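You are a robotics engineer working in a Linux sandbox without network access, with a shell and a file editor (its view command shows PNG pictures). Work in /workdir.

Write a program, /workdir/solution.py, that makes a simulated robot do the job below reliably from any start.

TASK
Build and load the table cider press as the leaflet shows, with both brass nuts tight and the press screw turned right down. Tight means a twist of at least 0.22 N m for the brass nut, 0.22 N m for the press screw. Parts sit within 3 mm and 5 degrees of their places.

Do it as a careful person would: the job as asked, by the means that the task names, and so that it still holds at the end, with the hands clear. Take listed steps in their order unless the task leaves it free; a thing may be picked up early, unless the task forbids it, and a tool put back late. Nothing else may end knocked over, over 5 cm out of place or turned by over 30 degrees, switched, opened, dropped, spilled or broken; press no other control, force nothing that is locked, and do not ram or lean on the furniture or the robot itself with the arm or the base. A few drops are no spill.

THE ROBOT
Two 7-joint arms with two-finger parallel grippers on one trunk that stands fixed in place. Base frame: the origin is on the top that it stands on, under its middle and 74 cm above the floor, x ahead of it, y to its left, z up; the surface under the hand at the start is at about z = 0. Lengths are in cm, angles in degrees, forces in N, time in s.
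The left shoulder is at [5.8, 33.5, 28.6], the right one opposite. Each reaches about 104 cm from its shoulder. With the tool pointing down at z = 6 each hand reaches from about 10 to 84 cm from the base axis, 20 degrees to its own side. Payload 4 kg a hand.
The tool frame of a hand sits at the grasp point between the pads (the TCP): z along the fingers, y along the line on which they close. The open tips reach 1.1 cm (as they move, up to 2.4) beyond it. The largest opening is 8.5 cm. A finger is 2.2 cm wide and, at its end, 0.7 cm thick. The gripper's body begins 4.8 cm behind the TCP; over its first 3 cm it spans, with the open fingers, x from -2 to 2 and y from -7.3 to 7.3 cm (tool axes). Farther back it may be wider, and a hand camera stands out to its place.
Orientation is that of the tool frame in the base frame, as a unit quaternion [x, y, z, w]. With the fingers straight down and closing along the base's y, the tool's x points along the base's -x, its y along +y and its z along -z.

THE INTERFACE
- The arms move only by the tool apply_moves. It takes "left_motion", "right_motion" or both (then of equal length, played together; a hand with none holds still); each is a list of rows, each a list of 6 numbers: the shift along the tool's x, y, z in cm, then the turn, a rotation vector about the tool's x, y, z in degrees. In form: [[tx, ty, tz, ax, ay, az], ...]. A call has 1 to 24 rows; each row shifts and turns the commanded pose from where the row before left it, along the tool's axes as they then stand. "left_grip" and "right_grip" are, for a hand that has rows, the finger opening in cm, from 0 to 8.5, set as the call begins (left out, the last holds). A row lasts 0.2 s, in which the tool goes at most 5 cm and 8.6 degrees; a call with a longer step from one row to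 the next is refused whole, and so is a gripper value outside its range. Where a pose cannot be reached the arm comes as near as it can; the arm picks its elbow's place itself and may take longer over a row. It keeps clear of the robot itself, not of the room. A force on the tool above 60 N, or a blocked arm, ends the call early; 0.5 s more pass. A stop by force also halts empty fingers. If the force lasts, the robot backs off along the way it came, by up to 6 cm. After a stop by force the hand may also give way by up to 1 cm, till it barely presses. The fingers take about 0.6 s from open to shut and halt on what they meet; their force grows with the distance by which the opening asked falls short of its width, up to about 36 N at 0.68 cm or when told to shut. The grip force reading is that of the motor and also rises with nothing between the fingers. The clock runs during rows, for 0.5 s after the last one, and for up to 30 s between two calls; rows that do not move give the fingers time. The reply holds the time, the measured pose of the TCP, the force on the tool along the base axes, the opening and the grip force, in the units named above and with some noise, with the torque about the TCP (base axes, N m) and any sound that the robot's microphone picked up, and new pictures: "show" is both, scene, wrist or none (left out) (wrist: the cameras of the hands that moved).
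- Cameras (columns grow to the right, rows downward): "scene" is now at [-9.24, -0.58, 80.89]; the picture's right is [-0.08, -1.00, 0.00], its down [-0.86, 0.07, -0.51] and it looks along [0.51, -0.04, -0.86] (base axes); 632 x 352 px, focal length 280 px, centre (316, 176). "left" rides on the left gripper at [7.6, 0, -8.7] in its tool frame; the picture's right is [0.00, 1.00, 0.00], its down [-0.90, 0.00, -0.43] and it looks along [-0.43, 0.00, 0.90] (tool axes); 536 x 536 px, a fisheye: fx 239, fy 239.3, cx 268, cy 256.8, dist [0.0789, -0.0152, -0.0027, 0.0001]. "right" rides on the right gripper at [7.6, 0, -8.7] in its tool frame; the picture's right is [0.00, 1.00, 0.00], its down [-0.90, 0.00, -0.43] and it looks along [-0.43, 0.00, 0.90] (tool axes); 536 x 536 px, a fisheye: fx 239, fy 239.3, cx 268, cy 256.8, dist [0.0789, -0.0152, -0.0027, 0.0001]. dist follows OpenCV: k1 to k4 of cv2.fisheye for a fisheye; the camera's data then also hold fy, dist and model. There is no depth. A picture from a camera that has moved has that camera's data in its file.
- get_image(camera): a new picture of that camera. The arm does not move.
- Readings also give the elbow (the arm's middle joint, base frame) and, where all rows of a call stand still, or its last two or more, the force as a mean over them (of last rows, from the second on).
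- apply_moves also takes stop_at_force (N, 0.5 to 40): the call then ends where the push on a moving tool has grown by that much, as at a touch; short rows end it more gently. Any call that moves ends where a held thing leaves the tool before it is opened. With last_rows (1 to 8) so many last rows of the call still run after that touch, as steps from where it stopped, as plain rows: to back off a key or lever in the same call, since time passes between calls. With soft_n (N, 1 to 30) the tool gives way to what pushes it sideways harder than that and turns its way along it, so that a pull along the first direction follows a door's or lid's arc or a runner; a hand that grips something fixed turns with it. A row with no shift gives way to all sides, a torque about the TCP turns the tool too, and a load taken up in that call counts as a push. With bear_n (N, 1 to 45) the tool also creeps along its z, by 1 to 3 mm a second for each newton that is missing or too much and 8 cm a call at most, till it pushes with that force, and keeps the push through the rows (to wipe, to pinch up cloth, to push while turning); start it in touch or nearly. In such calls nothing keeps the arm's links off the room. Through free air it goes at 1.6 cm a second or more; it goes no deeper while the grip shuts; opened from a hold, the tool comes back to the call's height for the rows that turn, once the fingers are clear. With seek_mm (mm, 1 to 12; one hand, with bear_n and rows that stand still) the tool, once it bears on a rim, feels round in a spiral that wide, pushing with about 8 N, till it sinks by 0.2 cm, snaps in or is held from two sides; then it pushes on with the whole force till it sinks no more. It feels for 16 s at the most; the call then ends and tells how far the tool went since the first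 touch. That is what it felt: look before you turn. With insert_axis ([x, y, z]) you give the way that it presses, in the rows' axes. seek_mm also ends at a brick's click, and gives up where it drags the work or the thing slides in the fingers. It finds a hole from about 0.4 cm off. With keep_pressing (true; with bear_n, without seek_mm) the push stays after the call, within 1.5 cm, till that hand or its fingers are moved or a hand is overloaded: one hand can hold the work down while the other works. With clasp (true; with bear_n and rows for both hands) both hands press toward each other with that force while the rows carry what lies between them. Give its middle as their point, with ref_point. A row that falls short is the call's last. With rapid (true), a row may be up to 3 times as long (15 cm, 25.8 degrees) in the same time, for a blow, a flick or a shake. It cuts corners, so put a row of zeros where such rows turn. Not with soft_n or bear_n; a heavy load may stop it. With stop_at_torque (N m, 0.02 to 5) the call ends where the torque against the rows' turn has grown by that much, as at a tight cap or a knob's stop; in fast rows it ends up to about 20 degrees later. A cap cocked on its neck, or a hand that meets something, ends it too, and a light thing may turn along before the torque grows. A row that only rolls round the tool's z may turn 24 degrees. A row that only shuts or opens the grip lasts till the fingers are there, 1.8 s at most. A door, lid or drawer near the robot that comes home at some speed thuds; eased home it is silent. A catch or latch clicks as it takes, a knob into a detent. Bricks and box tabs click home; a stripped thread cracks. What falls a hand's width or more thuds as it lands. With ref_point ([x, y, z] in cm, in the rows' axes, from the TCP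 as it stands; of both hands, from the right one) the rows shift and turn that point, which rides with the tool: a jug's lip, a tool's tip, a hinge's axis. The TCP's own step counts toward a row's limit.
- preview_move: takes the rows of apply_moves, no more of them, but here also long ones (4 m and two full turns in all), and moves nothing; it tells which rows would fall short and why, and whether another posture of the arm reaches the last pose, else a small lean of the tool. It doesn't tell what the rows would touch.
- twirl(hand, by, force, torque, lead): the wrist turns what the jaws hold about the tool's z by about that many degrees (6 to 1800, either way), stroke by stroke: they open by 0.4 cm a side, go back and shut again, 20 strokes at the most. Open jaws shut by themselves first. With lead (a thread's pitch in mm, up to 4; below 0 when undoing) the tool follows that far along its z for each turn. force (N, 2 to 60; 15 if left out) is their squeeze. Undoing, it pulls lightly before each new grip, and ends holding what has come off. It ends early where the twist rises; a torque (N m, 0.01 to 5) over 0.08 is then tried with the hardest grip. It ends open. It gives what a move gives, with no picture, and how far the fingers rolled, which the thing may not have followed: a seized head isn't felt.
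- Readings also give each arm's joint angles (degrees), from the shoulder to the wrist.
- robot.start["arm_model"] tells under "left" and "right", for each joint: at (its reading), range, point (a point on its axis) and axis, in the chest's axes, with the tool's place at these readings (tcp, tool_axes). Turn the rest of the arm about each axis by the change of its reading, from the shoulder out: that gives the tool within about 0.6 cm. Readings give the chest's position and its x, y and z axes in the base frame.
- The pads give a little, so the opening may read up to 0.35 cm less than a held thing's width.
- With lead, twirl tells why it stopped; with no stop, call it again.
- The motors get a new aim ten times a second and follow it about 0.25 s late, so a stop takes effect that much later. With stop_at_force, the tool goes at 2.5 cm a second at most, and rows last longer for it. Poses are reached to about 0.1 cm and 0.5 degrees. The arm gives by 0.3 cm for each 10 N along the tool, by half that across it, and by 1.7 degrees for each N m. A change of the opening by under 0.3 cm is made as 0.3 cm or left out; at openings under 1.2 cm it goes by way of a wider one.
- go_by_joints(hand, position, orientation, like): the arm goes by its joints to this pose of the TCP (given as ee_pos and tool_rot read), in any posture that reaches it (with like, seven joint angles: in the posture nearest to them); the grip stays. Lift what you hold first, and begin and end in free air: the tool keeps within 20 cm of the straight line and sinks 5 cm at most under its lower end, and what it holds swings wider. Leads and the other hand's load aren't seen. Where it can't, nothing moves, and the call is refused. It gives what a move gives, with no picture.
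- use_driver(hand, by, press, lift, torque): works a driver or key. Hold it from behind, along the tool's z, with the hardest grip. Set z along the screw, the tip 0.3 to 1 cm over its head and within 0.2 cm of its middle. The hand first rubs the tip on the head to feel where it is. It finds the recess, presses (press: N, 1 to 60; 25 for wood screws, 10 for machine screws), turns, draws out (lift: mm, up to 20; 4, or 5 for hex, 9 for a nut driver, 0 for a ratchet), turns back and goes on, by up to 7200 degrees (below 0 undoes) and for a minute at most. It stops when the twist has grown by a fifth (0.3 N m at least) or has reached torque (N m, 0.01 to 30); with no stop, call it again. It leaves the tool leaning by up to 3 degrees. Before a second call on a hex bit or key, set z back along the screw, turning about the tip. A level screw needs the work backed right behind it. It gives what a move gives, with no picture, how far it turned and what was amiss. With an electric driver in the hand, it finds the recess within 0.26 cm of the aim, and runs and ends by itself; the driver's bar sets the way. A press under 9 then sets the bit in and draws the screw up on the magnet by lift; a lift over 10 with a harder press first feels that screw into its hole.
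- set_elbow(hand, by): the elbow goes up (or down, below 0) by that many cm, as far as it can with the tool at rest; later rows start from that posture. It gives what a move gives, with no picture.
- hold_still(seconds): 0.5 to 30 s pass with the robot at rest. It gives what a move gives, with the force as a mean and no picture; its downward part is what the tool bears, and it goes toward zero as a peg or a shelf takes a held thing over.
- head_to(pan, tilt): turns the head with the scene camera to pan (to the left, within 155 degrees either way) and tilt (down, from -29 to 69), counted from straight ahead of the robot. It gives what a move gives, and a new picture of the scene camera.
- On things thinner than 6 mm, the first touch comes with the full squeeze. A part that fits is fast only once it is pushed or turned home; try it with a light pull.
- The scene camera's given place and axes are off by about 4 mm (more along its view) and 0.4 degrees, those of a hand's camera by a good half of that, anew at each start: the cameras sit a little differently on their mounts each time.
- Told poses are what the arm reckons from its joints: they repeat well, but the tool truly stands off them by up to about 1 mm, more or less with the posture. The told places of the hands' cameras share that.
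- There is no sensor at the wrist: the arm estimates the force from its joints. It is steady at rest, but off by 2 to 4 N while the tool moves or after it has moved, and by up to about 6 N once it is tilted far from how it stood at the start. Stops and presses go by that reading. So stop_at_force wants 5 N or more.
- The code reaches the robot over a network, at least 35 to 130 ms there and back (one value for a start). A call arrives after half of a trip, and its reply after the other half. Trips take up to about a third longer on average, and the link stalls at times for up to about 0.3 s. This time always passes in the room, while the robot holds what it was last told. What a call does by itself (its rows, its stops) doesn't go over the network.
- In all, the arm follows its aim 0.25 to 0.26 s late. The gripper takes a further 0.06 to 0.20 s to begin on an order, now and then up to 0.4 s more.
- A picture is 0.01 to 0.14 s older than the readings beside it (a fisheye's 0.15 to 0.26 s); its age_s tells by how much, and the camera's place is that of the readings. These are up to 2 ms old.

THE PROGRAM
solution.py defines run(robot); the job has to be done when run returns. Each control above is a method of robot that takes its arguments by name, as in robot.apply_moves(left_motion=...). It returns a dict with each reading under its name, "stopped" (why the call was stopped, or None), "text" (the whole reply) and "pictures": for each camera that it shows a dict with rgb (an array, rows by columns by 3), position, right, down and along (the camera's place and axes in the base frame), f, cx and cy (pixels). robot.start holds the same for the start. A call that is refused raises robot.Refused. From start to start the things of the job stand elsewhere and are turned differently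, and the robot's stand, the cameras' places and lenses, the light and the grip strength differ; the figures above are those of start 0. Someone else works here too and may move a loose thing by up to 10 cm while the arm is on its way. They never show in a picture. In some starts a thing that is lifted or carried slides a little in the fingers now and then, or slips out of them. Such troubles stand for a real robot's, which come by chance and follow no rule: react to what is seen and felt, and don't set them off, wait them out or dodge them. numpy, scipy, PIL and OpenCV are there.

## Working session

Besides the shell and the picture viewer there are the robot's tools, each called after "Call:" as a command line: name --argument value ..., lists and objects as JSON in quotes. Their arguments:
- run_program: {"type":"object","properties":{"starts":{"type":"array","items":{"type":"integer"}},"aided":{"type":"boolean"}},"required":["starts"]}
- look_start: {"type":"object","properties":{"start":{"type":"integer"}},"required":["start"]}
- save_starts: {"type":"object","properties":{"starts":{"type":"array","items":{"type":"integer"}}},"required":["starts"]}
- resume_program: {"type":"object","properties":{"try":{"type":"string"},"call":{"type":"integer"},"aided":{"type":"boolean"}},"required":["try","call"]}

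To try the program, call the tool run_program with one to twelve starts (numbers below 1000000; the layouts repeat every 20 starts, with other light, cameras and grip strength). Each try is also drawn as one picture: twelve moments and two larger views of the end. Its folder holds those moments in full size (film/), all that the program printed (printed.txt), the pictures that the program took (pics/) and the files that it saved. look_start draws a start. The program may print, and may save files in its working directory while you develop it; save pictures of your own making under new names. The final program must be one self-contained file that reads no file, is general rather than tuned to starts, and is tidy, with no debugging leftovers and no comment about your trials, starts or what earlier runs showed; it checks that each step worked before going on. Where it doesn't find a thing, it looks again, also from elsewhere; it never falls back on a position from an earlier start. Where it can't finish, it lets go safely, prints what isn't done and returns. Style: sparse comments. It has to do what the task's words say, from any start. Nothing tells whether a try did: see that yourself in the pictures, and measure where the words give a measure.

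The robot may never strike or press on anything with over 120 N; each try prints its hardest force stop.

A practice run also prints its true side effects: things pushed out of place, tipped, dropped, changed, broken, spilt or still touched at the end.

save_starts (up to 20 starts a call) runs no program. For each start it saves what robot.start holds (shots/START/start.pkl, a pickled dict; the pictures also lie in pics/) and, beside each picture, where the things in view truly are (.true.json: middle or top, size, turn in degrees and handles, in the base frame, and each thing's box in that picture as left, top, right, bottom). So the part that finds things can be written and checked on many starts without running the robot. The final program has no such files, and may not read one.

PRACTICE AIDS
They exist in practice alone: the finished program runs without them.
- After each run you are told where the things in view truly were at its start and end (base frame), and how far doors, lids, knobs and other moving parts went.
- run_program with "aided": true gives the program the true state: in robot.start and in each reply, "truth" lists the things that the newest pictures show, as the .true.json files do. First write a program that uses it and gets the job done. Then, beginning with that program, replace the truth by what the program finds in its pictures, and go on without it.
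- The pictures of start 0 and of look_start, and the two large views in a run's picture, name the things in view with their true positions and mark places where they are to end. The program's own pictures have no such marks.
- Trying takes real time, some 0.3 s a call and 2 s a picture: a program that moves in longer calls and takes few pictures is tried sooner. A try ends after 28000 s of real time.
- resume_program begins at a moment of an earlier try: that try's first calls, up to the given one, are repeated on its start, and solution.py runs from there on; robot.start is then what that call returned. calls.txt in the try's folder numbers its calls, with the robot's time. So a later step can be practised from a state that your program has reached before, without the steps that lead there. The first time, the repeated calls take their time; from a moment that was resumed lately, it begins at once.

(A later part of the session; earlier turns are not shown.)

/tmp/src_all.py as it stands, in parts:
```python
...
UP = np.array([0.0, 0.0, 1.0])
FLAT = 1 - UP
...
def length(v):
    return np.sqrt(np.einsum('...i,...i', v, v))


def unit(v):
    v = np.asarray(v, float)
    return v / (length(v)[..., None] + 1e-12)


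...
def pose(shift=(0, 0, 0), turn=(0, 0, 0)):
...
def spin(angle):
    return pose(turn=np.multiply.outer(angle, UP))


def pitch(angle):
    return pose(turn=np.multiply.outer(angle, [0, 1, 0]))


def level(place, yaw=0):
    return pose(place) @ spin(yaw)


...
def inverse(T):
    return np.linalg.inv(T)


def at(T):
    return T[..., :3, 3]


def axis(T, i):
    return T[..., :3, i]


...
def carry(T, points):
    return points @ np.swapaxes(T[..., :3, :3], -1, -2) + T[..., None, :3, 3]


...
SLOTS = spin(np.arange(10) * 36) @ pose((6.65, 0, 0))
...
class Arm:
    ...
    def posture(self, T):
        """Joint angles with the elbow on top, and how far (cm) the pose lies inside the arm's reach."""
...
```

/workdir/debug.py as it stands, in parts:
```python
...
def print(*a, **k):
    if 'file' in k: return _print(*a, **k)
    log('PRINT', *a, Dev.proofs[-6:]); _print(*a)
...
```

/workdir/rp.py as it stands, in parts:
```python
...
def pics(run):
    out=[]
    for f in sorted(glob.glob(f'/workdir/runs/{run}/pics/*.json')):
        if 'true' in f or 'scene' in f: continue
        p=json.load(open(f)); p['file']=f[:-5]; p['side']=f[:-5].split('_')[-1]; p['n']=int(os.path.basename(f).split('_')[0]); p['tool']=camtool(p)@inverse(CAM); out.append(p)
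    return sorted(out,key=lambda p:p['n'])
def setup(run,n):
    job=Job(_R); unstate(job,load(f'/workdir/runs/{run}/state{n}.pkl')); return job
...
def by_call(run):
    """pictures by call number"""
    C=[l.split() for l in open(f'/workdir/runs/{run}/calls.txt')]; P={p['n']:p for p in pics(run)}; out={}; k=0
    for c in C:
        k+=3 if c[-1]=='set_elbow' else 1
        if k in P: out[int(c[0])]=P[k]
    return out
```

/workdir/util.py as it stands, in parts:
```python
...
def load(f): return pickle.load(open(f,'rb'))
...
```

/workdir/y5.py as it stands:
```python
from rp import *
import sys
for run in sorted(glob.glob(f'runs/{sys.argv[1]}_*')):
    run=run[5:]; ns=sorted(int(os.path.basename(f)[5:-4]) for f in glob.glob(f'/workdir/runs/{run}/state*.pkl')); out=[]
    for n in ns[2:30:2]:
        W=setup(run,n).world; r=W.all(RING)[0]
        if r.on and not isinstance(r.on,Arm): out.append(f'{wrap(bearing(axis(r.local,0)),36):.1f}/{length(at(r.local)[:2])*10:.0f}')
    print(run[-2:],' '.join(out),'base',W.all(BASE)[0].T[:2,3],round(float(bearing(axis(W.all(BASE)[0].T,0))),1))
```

```bash
cd /workdir && grep -n "" runs/020_start74/log.txt | awk -F'[][ ]' '{ if ($2+0>=325 && $2+0<=420) print }' | cut -c1-330; cat runs/020_start74/printed.txt
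```

```text
178:[326 668]  sight hold [-0. -0. -0.] [-0.  0.  0.] seat [0. 0. 0.] [0.61, 0.35, 0.37, 0.33, 0.25] err [0.15 0.31 0.33] lean 109.7/111
179:[329 671]  sight hold [ 0.  0. -0.] [0. 0. 0.] seat [0. 0. 0.] [0.4, 0.36, 0.29, 0.22, 0.23] err [0.12 0.36 0.31] lean 109.7/111
180:[332 674]  release at [ 0.03 -0.01 -0.08] F [-0.1, 0.0, 2.7]
181:[339 687]  seated [-0.11 -0.18 -0.18] [('stave', 0.62), ('stave', 0.47)] err [0.04 0.31 1.46] lean 111.2/90
182:[339 687] BRING stave
183:[339 687]  plan right 6.13 [ 56.74 -28.09   3.16] w 3 tilt 24.03 44.78 to [ 56.85 -27.91   6.2 ] SPOT
184:[341 692]  confirm [-0.05  0.06 -0.  ] [('stave', 0.71)] err [-0.01  0.37  1.46] lean 111.2/90
185:[341 692]  plan right 6.16 [ 56.69 -28.03   3.16] w 3 tilt 24.03 44.78 to [ 56.85 -27.91   6.2 ] SPOT
186:[343 695]  confirm [ 0.17 -0.17  0.06] [('stave', 0.38), ('stave', 0.44)] err [0.15 0.2  1.53] lean 107.8/90
187:[347 702]  picked 3.01
188:[350 712]    call set_elbow {'by': 20} [ 57.88 -29.6    6.94] F [0.4, 1.0, -0.1] T [-0.39, 0.11, 0.41] o 3.01 j7 141.5  ['right hand out of reach, approached as far as the arm can: row 1']
189:[351 713]  sight hold [-0.  0. -0.] [0. 0. 0.] seat [0. 0. 0.] [0.04, 0.03, 0.02, 0.02, 0.01, 0.04, 0.04, 0.03, 0.02, 0.03, 0.02, 0.02, 0.07, 0.02, 0.01, 0.06, 0.07, 0.55, 0.46] err [ 0.77 -1.39  0.19] lean 179.7/162
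190:[354 716]  sight hold [  1.08 -18.23  -0.42] [1.85 0.07 2.54] seat [0. 0. 0.] [0.04, 0.04, 0.04, 0.02, 0.04, 0.03, 0.03, 0.03, 0.03, 0.04, 0.01, 0.02, 0.05, 0.03, 0.02, 0.04, 0.08, 0.56, 0.63] err [ 0.08 -0.01 -0.01] lean 161.9/162
191:[357 721]    call apply_moves {'stop_at_force': 6.5} [ 58.04 -30.11   3.25] F [0.3, 0.4, 1.3] T [-0.42, 0.12, 0.33] o 3.01 j7 139.2 stopped in row 3 (right hand): the force on the tool changed by as muc ['the right upper arm leant on something, up to 9 N']
192:[357 721]  release at [-0.01  0.06  0.5 ] F [0.3, 0.4, 1.3]
193:[358 722]    call apply_moves {'right_grip': 4.8} [ 58.04 -30.12   3.25] F [0.7, -0.3, 0.1] T [-0.38, 0.09, 0.27] o 4.81 j7 139.7  ['the right upper arm leant on something, up to 5 N']
194:[360 724]  seated [ 0.04  0.01 -0.  ] [('stave', 0.92)] err [ 0.09 -0.   -0.  ] lean 179.7/180
195:[360 724]  plan right 8.87 [ 56.89 -27.9    6.2 ] w 0.92 tilt 0.33 0.11 to [ 43.66 -14.56   8.6 ] 
196:[362 731]  confirm [-0.13  0.1  -0.  ] [('stave', 0.87)] err [-0.04  0.1  -0.  ] lean 179.7/180
197:[362 731]  plan right 8.59 [ 56.76 -27.8    6.2 ] w 0.92 tilt 0.33 0.11 to [ 43.66 -14.56   8.6 ] 
198:[364 734]  confirm [ 0.02  0.   -0.  ] [('stave', 0.86)] err [-0.02  0.1  -0.  ] lean 179.7/180
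199:[368 740]  picked 0.92
200:[370 745]  sight hold [ 0.  0. -0.] [ 0.  0. -0.] seat [ 0.02 -0.09 -0.  ] [0.44, 0.42, 0.34, 0.25, 0.41, 0.67] err [ 0.03  0.01 -0.05] lean 179.7/180
201:[373 751]  sight hold [-0. -0. -0.] [0. 0. 0.] seat [ 0.07 -0.05 -0.  ] [0.35, 0.28, 0.25, 0.26, 0.29, 0.75] err [0.01 0.02 0.01] lean 179.5/179
202:[376 756]    call apply_moves {'stop_at_force': 6.5} [ 43.73 -14.67  14.03] F [1.0, 0.7, 1.3] T [-0.36, 0.2, 0.21] o 0.88 j7 -0.9 stopped in row 11 (right hand): the force on the tool changed by as mu []
203:[376 756]  release at [-0.03  0.05  0.01] F [1.0, 0.7, 1.3]
204:[379 759]  seated [-0.11  0.08  0.  ] [('stave', 0.81)] err [-0.07  0.08  0.  ] lean 179.7/180
205:[379 759] BRING top hoop
206:[379 759]  plan right 3.03 [ 83.59 -28.76   2.18] w 1.76 tilt 0.0 0.0 to [42.69 -8.08 12.98] 
207:[381 768]    call set_elbow {'by': 20} [ 69.06 -23.99  16.51] F [1.3, 0.0, -2.4] T [-0.1, 0.25, 0.11] o 2.72 j7 -78.8  ['right hand out of reach, approached as far as the arm can: row 1']
208:[382 769]  confirm [ 0.    0.03 -0.  ] [(' hoop', 0.91)] err [-0.1   0.06 -0.02] lean 0.0/0
209:[382 769]  plan right 2.81 [ 83.6  -28.74   2.18] w 1.76 tilt 0.0 0.0 to [42.69 -8.08 12.98] 
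210:[384 774]  confirm [ 0.   -0.03 -0.  ] [(' hoop', 0.84)] err [-0.1   0.04 -0.02] lean 0.0/0
211:[388 780]  picked 1.8
212:[391 788]  sight hold [-0.3  -0.09  0.13] [-0.05  0.03  0.05] seat [-0.02  0.01  0.  ] [0.68, 0.48, 0.4, 0.26, 0.26, 0.69, 0.71] err [-0.06  0.06 -0.08] lean 0.1/0
213:[394 791]  sight hold [ 0.03 -0.18  0.53] [0.02 0.01 0.03] seat [ 0.01 -0.06  0.  ] [0.71, 0.7, 0.43, 0.3, 0.19, 0.71, 0.71] err [-0.1   0.04 -0.01] lean 0.1/0
214:[397 796]  release at [ 0.02  0.05 -0.02] F [0.6, 0.3, 2.2]
215:[400 799]  seated [0.   0.06 0.  ] [(' hoop', 0.72)] err [-0.12  0.04 -0.02] lean 0.0/0
216:[400 799] BRING pulp bag
217:[400 799]  plan right 0.29 [ 68.42 -13.21   5.15] w 2.09 tilt 0.0 0.0 to [42.68 -8.12  8.1 ] 
218:[402 803]  confirm [-0.05 -0.04  0.  ] [('p bag', 0.82)] err [-0.03  0.05 -0.05] lean 0.0/0
219:[402 803]  plan right 0.27 [ 68.37 -13.25   5.15] w 2.09 tilt 0.0 0.0 to [42.68 -8.12  8.1 ] 
220:[404 806]  confirm [0.01 0.01 0.  ] [('p bag', 0.74)] err [-0.02  0.06 -0.05] lean 0.0/0
221:[408 812]  picked 2.09
222:[410 818]  sight hold [ 0.  0. -0.] [ 0.  0. -0.] seat [-0.04  0.02  0.  ] [0.68, 0.41, 0.3, 0.32, 0.35, 0.68] err [-0.13  0.08 -0.02] lean 0.2/1
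223:[413 821]  sight hold [ 0.  0. -0.] [0. 0. 0.] seat [ 0.03 -0.01  0.  ] [0.62, 0.4, 0.33, 0.3, 0.35, 0.7] err [-0.12  0.01 -0.01] lean 0.4/1
224:[417 833]    call apply_moves {'stop_at_force': 6.5} [42.68 -8.08 12.91] F [2.3, -0.2, -1.6] T [-0.09, 0.3, 0.32] o 2.09 j7 -51.9 stopped in row 18 (right hand): the force on the tool changed by as mu []
225:[417 833]  release at [ 0.02  0.06 -0.07] F [2.3, -0.2, -1.6]
226:[420 836]  seated [ 0.03  0.04 -0.  ] [('p bag', 0.7)] err [-0.1   0.03 -0.  ] lean 0.0/0
227:[420 836] BRING pressing plate
228:[420 836]  plan right 0.01 [ 67.84 -43.59   3.15] w 4.12 tilt 0.0 0.0 to [42.67 -8.11 12.1 ] 
Trying again: the stave slipped out
Trying again: the stave is not where it was
Trying again: the stave is not where it was
Trying again: the jaws miss the stave
Trying again: the stave has shifted in the fingers
```

```bash
cd /workdir && OMP_NUM_THREADS=1 python3 y5.py 020; OMP_NUM_THREADS=1 python3 f1.py 020
```

```text
71 0.3/1 0.3/0 0.4/1 0.5/1 0.8/1 0.9/1 0.9/1 0.7/1 0.7/1 0.7/0 0.8/1 0.8/1 0.8/1 0.8/1 base [42.71 -8.17] 135.2
72 0.2/1 0.3/1 0.4/1 0.4/1 0.3/1 0.4/1 0.2/1 0.4/1 0.4/1 0.3/1 0.1/1 0.1/1 0.1/1 0.1/1 base [42.67 -8.15] 135.4
73 -0.4/1 -0.3/1 -0.5/1 -0.4/1 -0.4/1 -0.5/1 -0.5/1 -0.3/1 -0.4/1 -0.3/0 -0.3/0 -0.3/0 -0.3/0 -0.3/0 base [42.65 -8.23] 135.7
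74 0.0/1 0.0/1 -0.0/2 -0.1/2 -0.1/2 -0.2/2 -0.1/2 -0.2/1 0.2/1 0.0/1 0.0/1 0.0/1 0.0/1 0.0/1 base [42.69 -8.08] 135.0
75 0.1/1 0.4/1 0.4/2 0.5/2 0.7/1 0.7/1 0.7/1 1.3/1 1.1/1 1.0/1 1.0/1 1.0/1 1.0/1 1.0/1 base [42.72 -8.22] 135.5
78 -0.2/1 -0.2/1 -0.3/1 -0.4/1 -0.5/1 -0.5/1 -0.3/1 -0.1/1 0.0/1 -0.3/1 -0.1/1 -0.1/1 -0.5/1 -0.5/1 base [46.38 -4.52] 135.0
79 0.3/0 0.3/1 0.6/1 0.3/1 0.3/1 0.3/1 0.3/1 -0.1/1 -0.0/1 -0.1/3 0.0/4 0.0/4 -0.0/1 -0.0/1 base [49.86 -1.09] 134.6
80 0.0/0 -0.0/1 0.1/0 0.1/1 -0.0/1 -0.1/1 -0.2/1 -0.2/1 -0.3/2 -0.2/2 -0.1/2 -0.1/2 -0.1/2 -0.1/2 base [42.89 -8.12] 134.8
84 -0.5/0 -0.5/0 0.4/1 0.3/1 0.3/1 0.4/1 0.4/1 0.5/2 0.5/1 0.4/1 0.6/1 0.6/1 0.6/1 base [42.81 -8.18] 135.3
86 -0.1/0 0.0/1 -0.2/1 -0.2/2 -0.3/1 -0.3/1 -0.4/2 -0.6/1 -0.3/1 0.1/1 0.1/2 0.1/2 0.1/2 0.1/2 base [42.8  -8.08] 134.4
87 -0.3/0 -0.2/0 -0.5/1 -0.3/1 -0.5/1 -0.6/1 -0.9/2 -0.9/1 -0.8/1 -0.6/2 -0.6/2 -0.6/2 -1.2/1 -1.2/1 base [42.67 -8.14] 134.9
89 0.1/0 0.1/1 0.2/0 -0.0/0 -0.2/0 -0.3/0 -0.3/0 -0.2/0 -0.3/0 -0.5/3 -0.5/3 -0.5/3 -0.3/0 -0.3/0 base [42.7  -8.06] 135.0
71 base est [-0.06  0.02] bag:1 1.7 beam:1 0.6 hoop:1 0.7 plate:1 0.7 ring:1 0.7 stave:10 1.8 washer:2 1.0
       ['19.21', '19.21', '14.1']
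72 base est [-0.04 -0.05] beam:1 0.7 hoop:1 0.7 nut:1 0.4 z[20.1] plate:1 1.7 ring:1 0.6 stave:10 1.8 washer:2 0.6
       ['19.19', '19.21', '14.05']
73 base est [-0.03 -0.13] bag:1 2.3 beam:1 0.7 hoop:1 0.6 plate:1 0.8 ring:1 1.6 stave:10 2.2 washer:1 1.0
       ['19.23', '19.19', '14.16']
74 base est [-0.02 -0.07] beam:1 0.7 hoop:1 0.7 nut:2 0.9 z[20.1, 20.1] plate:1 0.7 ring:1 0.8 stave:10 1.3 washer:2 0.9
       ['19.21', '19.21', '14.11']
75 base est [ 0.02 -0.14] bag:1 1.7 beam:1 0.7 hoop:1 1.5 plate:1 0.7 ring:1 2.1 stave:10 2.7 washer:1 1.9
       ['19.33', '19.26', '14.18']
78 base est [0.   0.06] bag:1 1.0 beam:1 0.0 hoop:1 1.0 plate:1 0.0 ring:1 1.0 stave:10 2.2 washer:2 0.8
       ['19.25', '19.22', '14.13']
79 base est [-0.06  0.18] beam:1 0.4 hoop:1 1.7 nut:2 0.5 z[20.1, 20.1] plate:1 1.0 ring:1 1.5 stave:10 2.2 washer:2 0.5
       ['19.21', '19.24', '14.08']
80 base est [0.13 0.04] bag:1 1.5 beam:1 1.5 hoop:1 1.5 plate:1 1.5 ring:1 1.5 stave:10 1.9 washer:1 0.6
       ['19.17', '19.15', '14.05']
84 base est [ 0.09 -0.07] beam:1 0.6 hoop:1 0.8 nut:1 0.4 z[20.1] plate:1 1.5 ring:1 1.5 stave:10 2.7 washer:2 1.6
       ['19.21', '19.21', '14.11']
86 base est [-0.05  0.02] beam:1 0.7 hoop:1 0.6 nut:1 0.4 z[20.1] plate:1 0.6 ring:1 0.6 stave:10 1.7 washer:2 0.4
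       ['19.23', '19.26', '14.17']
87 base est [-0.17 -0.1 ] bag:1 0.7 beam:1 1.6 hoop:1 2.7 plate:1 1.7 ring:1 1.7 stave:10 3.2 washer:2 1.4
       ['19.2', '19.17', '14.12']
89 base est [-0.11  0.06] bag:1 0.6 beam:1 0.7 hoop:1 0.7 nut:2 0.6 z[20.1, 20.1] plate:1 1.7 ring:1 0.7 stave:10 1.2 washer:2 0.6
       ['19.19', '19.2', '14.07']
```

```bash
cd /workdir && sed -n 345,362p runs/020_start74/calls.txt | cut -c1-200; ls runs/020_start74/film | tr '\n' ' '; cat > q1.py <<'E'
from rp import *
job=setup('020_start74',347); W=job.world
print(W.leaflet)
for t in W.things:
    if not isinstance(t.shape,Shape): print(t.shape.bulk[:, :6].round(1), at(t.T).round(1))
a=job.arms[0]; print(a.shoulder,a.upper,a.fore,a.hand)
for c,p in by_call('020_start74').items():
    if 343<=c<=364:
        q,room=a.posture(p['tool']); print(c,p['side'],at(p['tool']),axis(p['tool'],2),q,room, a.shoulder+a.upper*axis(spin(q[0])@pitch(q[1]),2), at(p['tool'])-a.hand*axis(p['tool'],2))
E
OMP_NUM_THREADS=1 python3 q1.py
```

```text
345 699.0 s apply_moves
346 700.7 s apply_moves
347 702.2 s apply_moves
348 707.6 s apply_moves
349 709.8 s apply_moves
350 711.7 s set_elbow
351 712.7 s apply_moves
352 714.0 s apply_moves
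353 715.5 s apply_moves
354 716.5 s apply_moves
355 718.4 s apply_moves
356 719.4 s apply_moves
357 720.6 s apply_moves
358 721.6 s apply_moves
359 723.2 s apply_moves
360 724.1 s apply_moves
361 729.9 s apply_moves
362 730.8 s apply_moves
00_0s.png 01_56s.png 02_108s.png 03_176s.png 04_255s.png 05_399s.png 06_559s.png 07_820s.png 08_961s.png 09_1243s.png 10_1539s.png 11_1792s.png [[ 62.5 -60. ]
 [ 61.  -56. ]
 [ 42.  -33. ]
 [ 37.5 -33. ]
 [ 26.  -42.5]
 [ 23.  -52. ]
 [ 23.  -56. ]
 [ 26.  -60. ]]
[[  0.   0.  -5. 200. 200.   5.]] [0. 0. 0.]
[[ 0.   0.   2.5  4.8  4.8  2.5]
 [ 0.   0.   7.5  3.1  3.1  2.5]
 [ 0.   0.  10.8  8.   2.5  1.2]
 [ 0.   0.  46.   1.7  1.7 34. ]] [0. 0. 0.]
[[ 0.   0.  11.   5.6  5.6 11. ]
 [ 0.   0.  29.   6.8  6.8  7. ]] [  6. -33.   0.]
[[ 0.   0.  11.   5.6  5.6 11. ]
 [ 0.   0.  29.   6.8  6.8  7. ]] [ 6. 33.  0.]
[[ 0.   0.  13.  18.2  0.5 13. ]] [ 44.2 -60.    0. ]
[[ 0.   0.  13.   2.1  0.5 13. ]] [ 61.8 -58.    0. ]
[[ 0.   0.  13.  14.9  0.5 13. ]] [ 51.5 -44.5   0. ]
[[ 0.   0.  13.   2.2  0.5 13. ]] [ 39.8 -33.    0. ]
[[ 0.   0.  13.   7.5  0.5 13. ]] [ 31.8 -37.8   0. ]
[[ 0.   0.  13.   5.   0.5 13. ]] [ 24.5 -47.2   0. ]
[[ 0.   0.  13.   2.   0.5 13. ]] [ 23. -54.   0.]
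[[ 0.   0.  13.   2.5  0.5 13. ]] [ 24.5 -58.    0. ]
[[0.  0.  1.6 5.  0.4 0.4]] [22.9 31.4  0. ]
[  6.   -32.99  28.58] 42.07540492972112 31.450548484883377 30.95004200320252
343 right [ 36.32 -22.62  22.23] [-0.01  0.   -1.  ] [ 18.76   7.95   0.   114.93   0.15  57.46  48.9 ] 11.865133664375268 [ 11.51 -31.12  70.25] [ 36.52 -22.63  53.18]
345 right [ 35.4  -13.72  22.23] [ 0. -0. -1.] [ 33.42  11.5    0.   110.42  -0.22  57.94  33.67] 11.986055817042274 [ 13.   -28.37  69.81] [ 35.29 -13.67  53.18]
347 right [ 48.17 -13.76  22.29] [-0. -0. -1.] [24.49 25.35  0.   89.81  0.04 65.09 24.57] 11.727768845015031 [ 22.39 -25.52  66.6 ] [ 48.3  -13.72  53.24]
349 right [ 55.79 -31.15  15.92] [-0.35  0.47 -0.81] [ -11.88   52.73    0.     61.98   22.97   93.71 -143.31] 4.5727009893530095 [ 38.77 -39.88  54.06] [ 66.73 -45.76  40.91]
356 right [ 56.83 -25.47  14.39] [-0.   -0.81 -0.59] [ 32.57  56.8    0.    70.18 -42.79  89.49 -42.28] 5.627073378247623 [ 35.67 -14.04  51.62] [56.84 -0.51 32.7 ]
359 right [ 55.04 -31.16  10.16] [-0.  0. -1.] [  2.11  37.41   0.    94.2    0.04  48.4  -57.77] 9.599805158514627 [ 31.55 -32.05  62.  ] [ 55.04 -31.18  41.11]
362 right [ 55.03 -31.27   7.67] [-0.  0. -1.] [  1.98  39.74   0.    95.44   0.05  44.84 -57.91] 8.7090029364041 [ 32.88 -32.06  60.93] [ 55.04 -31.29  38.62]
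```

View /workdir/runs/020_start74/film.png

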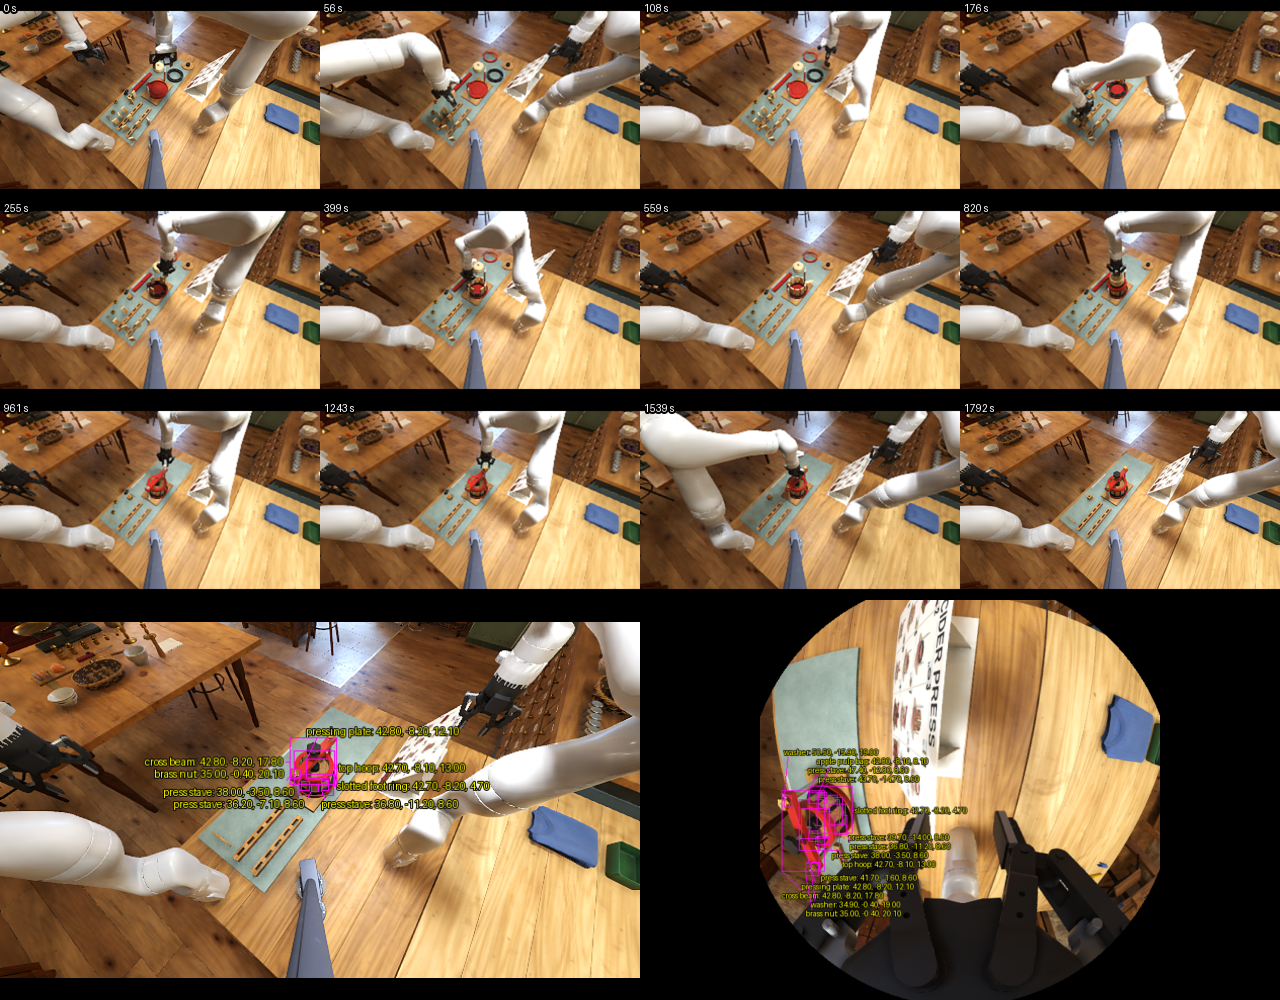

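```bash
cd /workdir && cat > q1.py <<'E'
from rp import *
job=setup('020_start74',347); W=job.world
a=job.arms[0]
for p in pics('020_start74'):
    if length(at(p['tool'])-[58,-30,5])<4:
        q,room=a.posture(p['tool']); print(p['n'],p['side'],at(p['tool']).round(1),axis(p['tool'],2).round(2),q.round(),round(room,1), (a.shoulder+a.upper*axis(spin(q[0])@pitch(q[1]),2)).round(1), (at(p['tool'])-a.hand*axis(p['tool'],2)).round(1), p['file'])
E
OMP_NUM_THREADS=1 python3 q1.py; grep -c "leant" runs/0*/log.txt | grep -v ":0"; grep -B12 -A6 "leant" runs/016_start63/log.txt | cut -c1-260
```

```text
397 right [ 57.9 -29.6   6.9] [-0.35  0.61 -0.71] [ -14.   66.    0.   57.   30.   91. -142.] 5.2 [ 43.2 -42.1  46. ] [ 68.8 -48.4  28.9] /workdir/runs/020_start74/pics/397_right
400 right [ 57.9 -29.6   4.5] [-0.35  0.61 -0.71] [ -14.   68.    0.   58.   31.   90. -144.] 5.6 [ 43.8 -42.4  44.5] [ 68.7 -48.6  26.4] /workdir/runs/020_start74/pics/400_right
406 right [ 58.1 -30.1   8.2] [-0.43  0.79 -0.45] [ -18.   78.    0.   41.   41.  110. -141.] 0.4 [ 45.1 -45.8  37.4] [ 71.2 -54.4  22.1] /workdir/runs/020_start74/pics/406_right
runs/016_start63/log.txt:1
runs/020_start74/log.txt:2
[249 492]  plan left 14.11 [11.62 21.7   6.2 ] w 0.92 tilt 45.0 45.0 to [ 39.62 -14.06   8.6 ] 
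[251 495]    call set_elbow {'by': 20} [10.7  21.11 16.29] F [-1.3, -1.0, -0.3] T [0.18, -0.08, 0.18] o 2.67 j7 21.1  ['left hand out of reach, approached as far as the arm can: row 1']
[252 496]  confirm [-0.05  0.05 -0.  ] [('stave', 0.73)] err [-0.23  0.05  0.  ] lean 0.0/0
[256 502]  picked 0.88
[259 512]    call set_elbow {'by': 20} [ 38.66 -13.69  24.94] F [0.8, -0.3, -1.1] T [0.09, -0.14, 0.17] o 0.88 j7 95.0  ['left hand out of reach, approached as far as the arm can: row 1']
[260 513]  sight hold [-0.  0. -0.] [-0. -0.  0.] seat [ 0.06  0.01 -0.  ] [0.88, 0.57, 0.38, 0.39, 0.45, 0.6] err [-0.16 -0.02  0.07] lean 0.5/1
[263 519]  sight hold [-0.  0. -0.] [ 0. -0.  0.] seat [0.03 0.03 0.  ] [0.79, 0.59, 0.52, 0.46, 0.49, 0.72] err [-0.15 -0.    0.04] lean 0.3/0
[266 522]    call apply_moves {'stop_at_force': 6.5} [ 38.82 -13.55  15.73] F [0.5, -0.5, -0.7] T [0.07, -0.07, 0.08] o 0.88 j7 75.1 stopped in row 4 (left hand): the force on the tool changed by as much []
[267 523]    call apply_moves {'stop_at_force': 6.5} [ 38.83 -13.56  15.71] F [1.0, -1.1, -1.1] T [0.08, -0.15, 0.21] o 0.88 j7 75.0 stopped in row 4 (left hand): the force on the tool changed by as much []
[269 525]  sight hold [ 0.  0. -0.] [0. 0. 0.] seat [ 0.07 -0.06  0.  ] [0.82, 0.59, 0.5, 0.48, 0.46, 0.81, 0.62, 0.72] err [-0.11 -0.01  0.19] lean 0.3/0
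[272 529]    call apply_moves {'stop_at_force': 6.5} [ 38.85 -13.61  15.76] F [-0.7, -0.5, 0.9] T [0.21, -0.22, 0.15] o 0.88 j7 74.3 stopped in row 4 (left hand): the force on the tool changed by as much []
[273 530]    call apply_moves {'stop_at_force': 6.5} [ 38.83 -13.59  15.71] F [0.7, 1.0, -0.1] T [-0.01, 0.0, -0.03] o 0.88 j7 74.1 stopped in row 4 (left hand): the force on the tool changed by as much []
[274 548]    call apply_moves {'bear_n': 8, 'seek_mm': 5} [ 38.56 -13.68  13.57] F [3.2, -1.3, 8.2] T [0.06, -0.15, 0.1] o 0.93 j7 78.7  ['the left tool went since the first touch: [-0.32, -0.04, -0.09]', 'the left forearm leant on something, up to 45 N']
[275 550]  release at [-0.37  0.04  0.07] F [3.0, -1.0, 2.0]
[278 553]  seated [-0.14  0.09 -0.  ] [('stave', 0.81)] err [ 0.14 -0.18 -0.  ] lean 1.6/0
[278 553] BRING top hoop
[278 553]  plan right 3.06 [ 79.1  -26.08   2.18] w 1.76 tilt 0.0 0.0 to [42.75 -8.12 12.98] 
[282 569]  confirm [ 0.01 -0.01 -0.  ] [(' hoop', 0.94)] err [-0.09  0.01 -0.02] lean 0.0/0
[282 569]  plan right 1.89 [ 79.11 -26.09   2.18] w 1.76 tilt 0.0 0.0 to [42.75 -8.12 12.98] 
```

```bash
cd /workdir && cat > q1.py <<'E'
from rp import *
job=setup('016_start63',256); W=job.world
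a=job.arms[1]
print(W.leaflet)
for p in pics('016_start63'):
    if length(at(p['tool'])-[38.6,-13.7,17])<9 and p['side']=='left' and axis(p['tool'],2)[2]>-.8:
        q,room=a.posture(p['tool']); print(p['n'],p['side'],at(p['tool']).round(1),axis(p['tool'],2).round(2),q.round(),round(room,1), (a.shoulder+a.upper*axis(spin(q[0])@pitch(q[1]),2)).round(1), (at(p['tool'])-a.hand*axis(p['tool'],2)).round(1), p['file'])
b=job.arms[0]; q,room=b.posture(b.park); print('right park',at(b.park),q,(b.shoulder+b.upper*axis(spin(q[0])@pitch(q[1]),2)).round(1))
E
OMP_NUM_THREADS=1 python3 q1.py; ls runs/016_start63/film
```

```text
[[ 64.  -60. ]
 [ 63.5 -56. ]
 [ 38.  -39.5]
 [ 24.5 -39.5]
 [ 13.5 -52. ]
 [ 13.5 -56. ]
 [ 18.5 -60. ]]
301 left [ 38.5 -13.5  24.9] [ 0.62 -0.31 -0.72] [-70.  21.   0. 109.  66.  31.  84.] 5.3 [11.3 18.5 67.7] [19.4 -3.8 47.1] /workdir/runs/016_start63/pics/301_left
304 left [ 38.7 -13.5  16.8] [ 0.63 -0.31 -0.71] [-70.  31.   0. 115.  92.  29.  53.] 4.7 [13.2 12.9 64.8] [19.2 -3.8 38.8] /workdir/runs/016_start63/pics/304_left
311 left [ 38.7 -13.4  16.5] [ 0.63 -0.32 -0.71] [-70.  31.   0. 116.  94.  29.  51.] 4.7 [13.4 12.8 64.7] [19.3 -3.6 38.5] /workdir/runs/016_start63/pics/311_left
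321 left [ 38.2 -13.3  18.4] [ 0.62 -0.33 -0.71] [-70.  28.   0. 116.  89.  28.  58.] 4.4 [12.7 14.6 65.8] [19.1 -3.  40.5] /workdir/runs/016_start63/pics/321_left
right park [ 30.   -52.99  37.58] [-39.81  -0.19   0.    94.06  -0.    86.13  -0.  ] [  5.9 -32.9  70.7]
00_0s.png
01_44s.png
02_107s.png
03_155s.png
04_216s.png
05_339s.png
06_471s.png
07_723s.png
08_845s.png
09_1032s.png
10_1350s.png
11_1597s.png
```

```bash
cd /workdir && cat > q1.py <<'E'
from rp import *
job=setup('016_start63',256); W=job.world
a=job.arms[1]
P={p['n']:p for p in pics('016_start63')}
def ra(a,b,c): return np.degrees(np.arctan2((np.cross(a,b)*c).sum(-1),(a*b).sum(-1)))
for n in 301,311:
    T=P[n]['tool']; z=axis(T,2); w=at(T)-a.hand*z; q,_=a.posture(T); e0=a.shoulder+a.upper*axis(spin(q[0])@pitch(q[1]),2)
    for d in range(-30,31,5):
        e=a.shoulder+pose(turn=unit(w-a.shoulder)*d)[:3,:3]@(e0-a.shoulder); f=unit(w-e); wr=unit(np.cross(f,z))
        pts=np.vstack([np.linspace(a.shoulder,e,30),np.linspace(e,w,30)]); r=length(pts*FLAT)
        print(n,d,e.round(1),'j7',round(ra(-wr,axis(T,1),z)),'mast',r.min().round(1),pts[r.argmin()].round())
print(a.sense)
E
OMP_NUM_THREADS=1 python3 q1.py
```

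```text
301 -30 [25.3 21.9 64.3] j7 74 mast 19.7 [19. -4. 47.]
301 -25 [23.1 21.6 65.3] j7 75 mast 19.7 [19. -3. 48.]
301 -20 [20.8 21.2 66.2] j7 76 mast 19.5 [20. -1. 49.]
301 -15 [18.4 20.7 66.9] j7 77 mast 19.2 [19.  0. 51.]
301 -10 [16.  20.1 67.3] j7 79 mast 18.6 [18.  3. 53.]
301 -5 [13.6 19.3 67.6] j7 81 mast 17.9 [17.  4. 54.]
301 0 [11.3 18.5 67.7] j7 84 mast 16.9 [16.  5. 56.]
301 5 [ 8.9 17.6 67.6] j7 88 mast 15.7 [14.  7. 57.]
301 10 [ 6.6 16.6 67.3] j7 94 mast 14.4 [12.  7. 58.]
301 15 [ 4.4 15.6 66.9] j7 103 mast 13.0 [10.  8. 59.]
301 20 [ 2.3 14.5 66.2] j7 114 mast 11.5 [ 8.  8. 60.]
301 25 [ 0.2 13.3 65.3] j7 129 mast 10.1 [ 7.  7. 59.]
301 30 [-1.7 12.1 64.3] j7 146 mast 8.6 [ 5.  7. 59.]
311 -30 [27.7 16.9 60.9] j7 57 mast 19.6 [19. -4. 39.]
311 -25 [25.4 16.4 62. ] j7 56 mast 19.6 [19. -4. 39.]
311 -20 [23.1 15.8 63. ] j7 55 mast 19.6 [19. -4. 39.]
311 -15 [20.7 15.2 63.7] j7 54 mast 19.5 [19. -2. 41.]
311 -10 [18.3 14.4 64.3] j7 53 mast 19.1 [19.  1. 46.]
311 -5 [15.8 13.6 64.6] j7 52 mast 18.2 [18.  4. 49.]
311 0 [13.4 12.8 64.7] j7 51 mast 16.9 [16.  6. 54.]
311 5 [10.9 11.8 64.6] j7 51 mast 15.3 [14.  7. 57.]
311 10 [ 8.6 10.9 64.3] j7 50 mast 13.4 [11.  8. 59.]
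311 15 [ 6.2  9.9 63.7] j7 50 mast 11.4 [ 8.  8. 60.]
311 20 [ 4.   8.9 63. ] j7 50 mast 9.4 [ 6.  7. 60.]
311 25 [ 1.8  7.8 62. ] j7 51 mast 7.5 [ 4.  6. 59.]
311 30 [-0.2  6.8 60.9] j7 91 mast 5.9 [ 2.  5. 58.]
1.0
```

View /workdir/runs/016_start63/film.png

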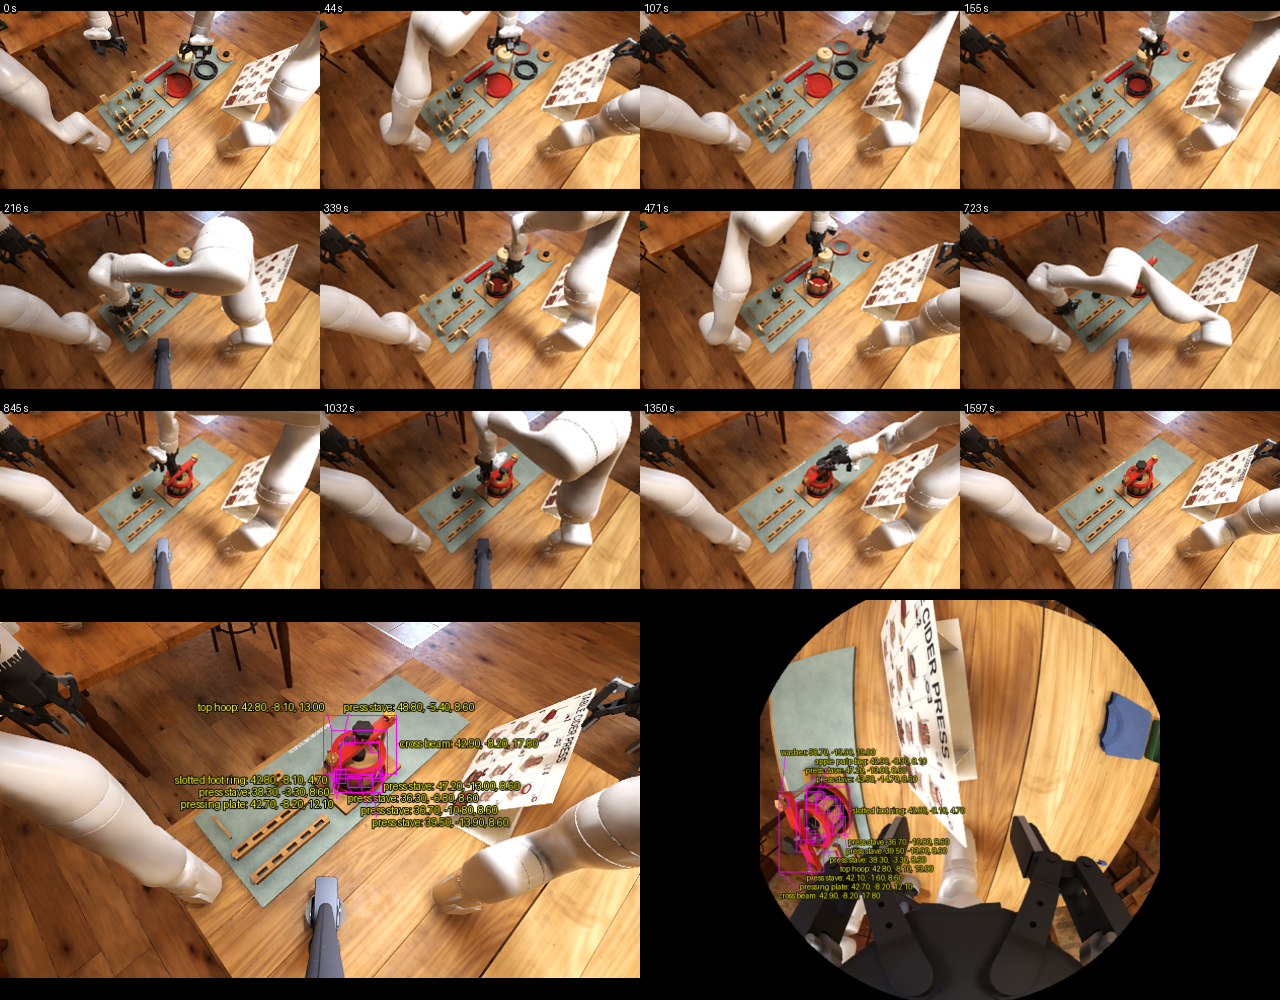

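```bash
cd /workdir && cat > q2.py <<'E'
from rp import *
import sys,re
first_=True
for d in sorted(sum([glob.glob(f'runs/{a}_*') for a in sys.argv[1:]],[])):
    run=d[5:]
    if not os.path.exists(d+'/final.pkl'): continue
    F=load(d+'/final.pkl'); k=int(run.split('start')[1])%20
    if first_ and 0: 
        for t in F: print(t)
        first_=False
    C=np.array([42.76,-8.14,0])+{1:7.07,10:7.07,19:7.07,18:3.54}.get(k,0)*FLAT; B0=level(C,135); o={}
    for t in F: o.setdefault(t['name'].split()[-1],[]).append(carry(inverse(B0),np.array([t['centre']]))[0])
    S=np.array(o['stave']); i=length((S[:,None]-at(SLOTS))*FLAT).argmin(1); e=(S-at(SLOTS)[i])[:,:2]*10
    J=np.zeros((len(S),2,3)); J[:,0,0]=J[:,1,1]=1; J[:,:,2]=np.radians(1)*10*np.cross(UP,at(SLOTS)[i])[:,:2]
    x=np.linalg.lstsq(J.reshape(-1,3),e.ravel(),rcond=None)[0]; r=e-J@x
    rad=(r*unit(at(SLOTS)[i])[:,:2]).sum(1); tan=(r*unit(np.cross(UP,at(SLOTS)[i]))[:,:2]).sum(1)
    pins=[(p-[11*np.sign(p[0]),0,0])[:2]*10 for n in('washer','nut') for p in o.get(n,[])]+[p[:2]*10 for p in o['beam']]
    b=np.mean(pins,0)
    print(run,'base',b.round(1),'staves',(x[:2]-b).round(1),'yaw',x[2].round(2),'rad',rad.mean().round(1),rad.std().round(1),'tan',tan.std().round(1),'worst',length(e-b).max().round(1),*[f'{n} {(o[n][0][:2]*10-b).round(1)}' for n in('ring','hoop','bag','plate') if n in o], [t.get('turn') for t in F if 'beam' in t['name'] or 'ring' in t['name']])
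E
OMP_NUM_THREADS=1 python3 q2.py 020 016 017; python3 -c "
import pickle
for t in pickle.load(open('/workdir/runs/020_start75/final.pkl','rb'))[:30]: print(t)" | cut -c1-250
```

```text
020_start71 base [-0.2 -0.3] staves [0.4 0.5] yaw 1.06 rad -0.4 0.3 tan 0.3 worst 2.2 ring [0.9 0.5] hoop [-0.5  0.5] bag [-0.5  1.9] plate [0.9 0.5] [None, None]
020_start72 base [-0.5 -0. ] staves [ 0.5 -0.8] yaw 0.21 rad -0.4 0.5 tan 0.4 worst 2.0 ring [ 0.5 -0.5] hoop [-0.3  0.2] plate [-0.3  1.6] [None, None]
020_start73 base [-0.9  0.1] staves [-0.3  0.3] yaw -0.26 rad -0.6 0.4 tan 0.2 worst 1.3 ring [-0.6  0.7] hoop [ 0.9 -0.7] bag [0.9 2.1] plate [0.9 0.7] [None, None]
020_start74 base [-0.1  0.4] staves [0.4 0.1] yaw -0.15 rad -0.4 0.2 tan 0.4 worst 1.1 ring [0.1 0.4] hoop [ 0.8 -0.3] plate [-0.6 -0.3] [None, None]
020_start75 base [-0.9  0.8] staves [-0.8 -0.5] yaw 0.73 rad -0.5 0.2 tan 0.3 worst 2.0 ring [-1.3 -0.7] hoop [-0.6 -1.4] bag [0.2 0.7] plate [ 0.2 -0.7] [None, None]
020_start78 base [-0.  -0.5] staves [ 0.6 -0.2] yaw -0.43 rad -0.5 0.2 tan 0.5 worst 2.2 ring [ 0.7 -0.2] hoop [-0.7 -0.2] bag [-0.7 -0.2] plate [0.  0.5] [None, None]
020_start79 base [ 0.1 -0. ] staves [0.8 0.4] yaw 0.04 rad -0.5 0.3 tan 0.4 worst 2.1 ring [1.3 0.4] hoop [ 1.3 -1. ] plate [-0.1 -1. ] [None, None]
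020_start80 base [-0.5 -0.9] staves [ 0.8 -0.5] yaw -0.16 rad -0.3 0.3 tan 0.5 worst 1.5 ring [ 1.2 -0.4] hoop [-0.2 -0.4] bag [-0.2 -0.4] plate [-0.9  0.4] [None, None]
020_start84 base [-0.6 -0.6] staves [-0.4 -0.1] yaw 0.86 rad -0.6 0.4 tan 0.3 worst 1.8 ring [-0.8  0. ] hoop [0.6 1.4] plate [-0.8  0. ] [None, None]
020_start86 base [0.3 0.1] staves [-0.3 -1.1] yaw -0.29 rad -0.4 0.3 tan 0.3 worst 1.8 ring [-0.3 -0.7] hoop [-0.3 -0.7] plate [-0.3 -0.7] [None, None]
020_start87 base [0.  0.8] staves [-0.4  0.8] yaw -0.63 rad -0.5 0.5 tan 0.4 worst 2.3 ring [-0.7  0.7] hoop [1.4 1.4] bag [ 0.7 -0.7] plate [0.7 0.7] [None, None]
020_start89 base [ 0.1 -0.1] staves [-0.4  0.1] yaw -0.17 rad -0.3 0.4 tan 0.4 worst 1.4 ring [-0.8  0.3] hoop [0.6 0.3] bag [-0.1 -0.4] plate [0.6 1.7] [None, None]
{'name': 'slotted foot ring', 'centre': [42.9, -8.3, 4.7], 'size': [15.3, 16.1, 2.2], 'yaw': 172.0, 'tilt': 0, 'foot_top_z': [3.6, 5.8]}
{'name': 'press stave', 'centre': [48.7, -5.2, 8.6], 'size': [0.9, 3.0, 10.0], 'yaw': 28.0, 'tilt': 0, 'foot_top_z': [3.6, 13.6]}
{'name': 'press stave', 'centre': [39.9, -14.2, 8.6], 'size': [0.9, 3.0, 10.0], 'yaw': 64.0, 'tilt': 0, 'foot_top_z': [3.6, 13.6]}
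{'name': 'press stave', 'centre': [36.3, -7.3, 8.6], 'size': [0.9, 3.0, 10.0], 'yaw': 172.0, 'tilt': 0, 'foot_top_z': [3.6, 13.6]}
{'name': 'press stave', 'centre': [45.8, -2.4, 8.6], 'size': [0.9, 3.0, 10.0], 'yaw': 64.0, 'tilt': 0, 'foot_top_z': [3.6, 13.6]}
{'name': 'press stave', 'centre': [41.7, -1.8, 8.6], 'size': [0.9, 3.0, 10.0], 'yaw': 100.0, 'tilt': 0, 'foot_top_z': [3.6, 13.6]}
{'name': 'press stave', 'centre': [47.6, -12.9, 8.6], 'size': [0.9, 3.0, 10.0], 'yaw': -44.0, 'tilt': 0, 'foot_top_z': [3.6, 13.6]}
{'name': 'press stave', 'centre': [49.4, -9.2, 8.6], 'size': [0.9, 3.0, 10.0], 'yaw': 172.0, 'tilt': 0, 'foot_top_z': [3.6, 13.6]}
{'name': 'press stave', 'centre': [38.1, -3.7, 8.6], 'size': [0.9, 3.0, 10.0], 'yaw': -44.0, 'tilt': 0, 'foot_top_z': [3.6, 13.6]}
{'name': 'press stave', 'centre': [37.0, -11.3, 8.6], 'size': [0.9, 3.0, 10.0], 'yaw': 28.0, 'tilt': 0, 'foot_top_z': [3.6, 13.6]}
{'name': 'press stave', 'centre': [44.0, -14.8, 8.6], 'size': [0.9, 3.0, 10.0], 'yaw': 100.0, 'tilt': 0, 'foot_top_z': [3.6, 13.6]}
{'name': 'top hoop', 'centre': [42.9, -8.2, 13.0], 'size': [15.8, 15.8, 2.0], 'yaw': 151.0, 'tilt': 0, 'foot_top_z': [12.0, 14.0]}
{'name': 'apple pulp bag', 'centre': [42.7, -8.3, 8.1], 'size': [11.0, 11.0, 7.9], 'yaw': 165.0, 'tilt': 0, 'foot_top_z': [4.1, 12.0]}
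{'name': 'pressing plate', 'centre': [42.8, -8.2, 12.1], 'size': [11.8, 11.8, 3.9], 'yaw': -98.0, 'tilt': 0, 'foot_top_z': [10.1, 14.0]}
{'name': 'cross beam', 'centre': [42.8, -8.2, 17.8], 'size': [25.4, 3.4, 2.0], 'yaw': 135.0, 'tilt': 0, 'foot_top_z': [16.8, 18.8]}
{'name': 'washer', 'centre': [50.5, -16.1, 19.0], 'size': [2.6, 2.6, 0.4], 'yaw': 83.0, 'tilt': 0, 'foot_top_z': [18.8, 19.2]}
```

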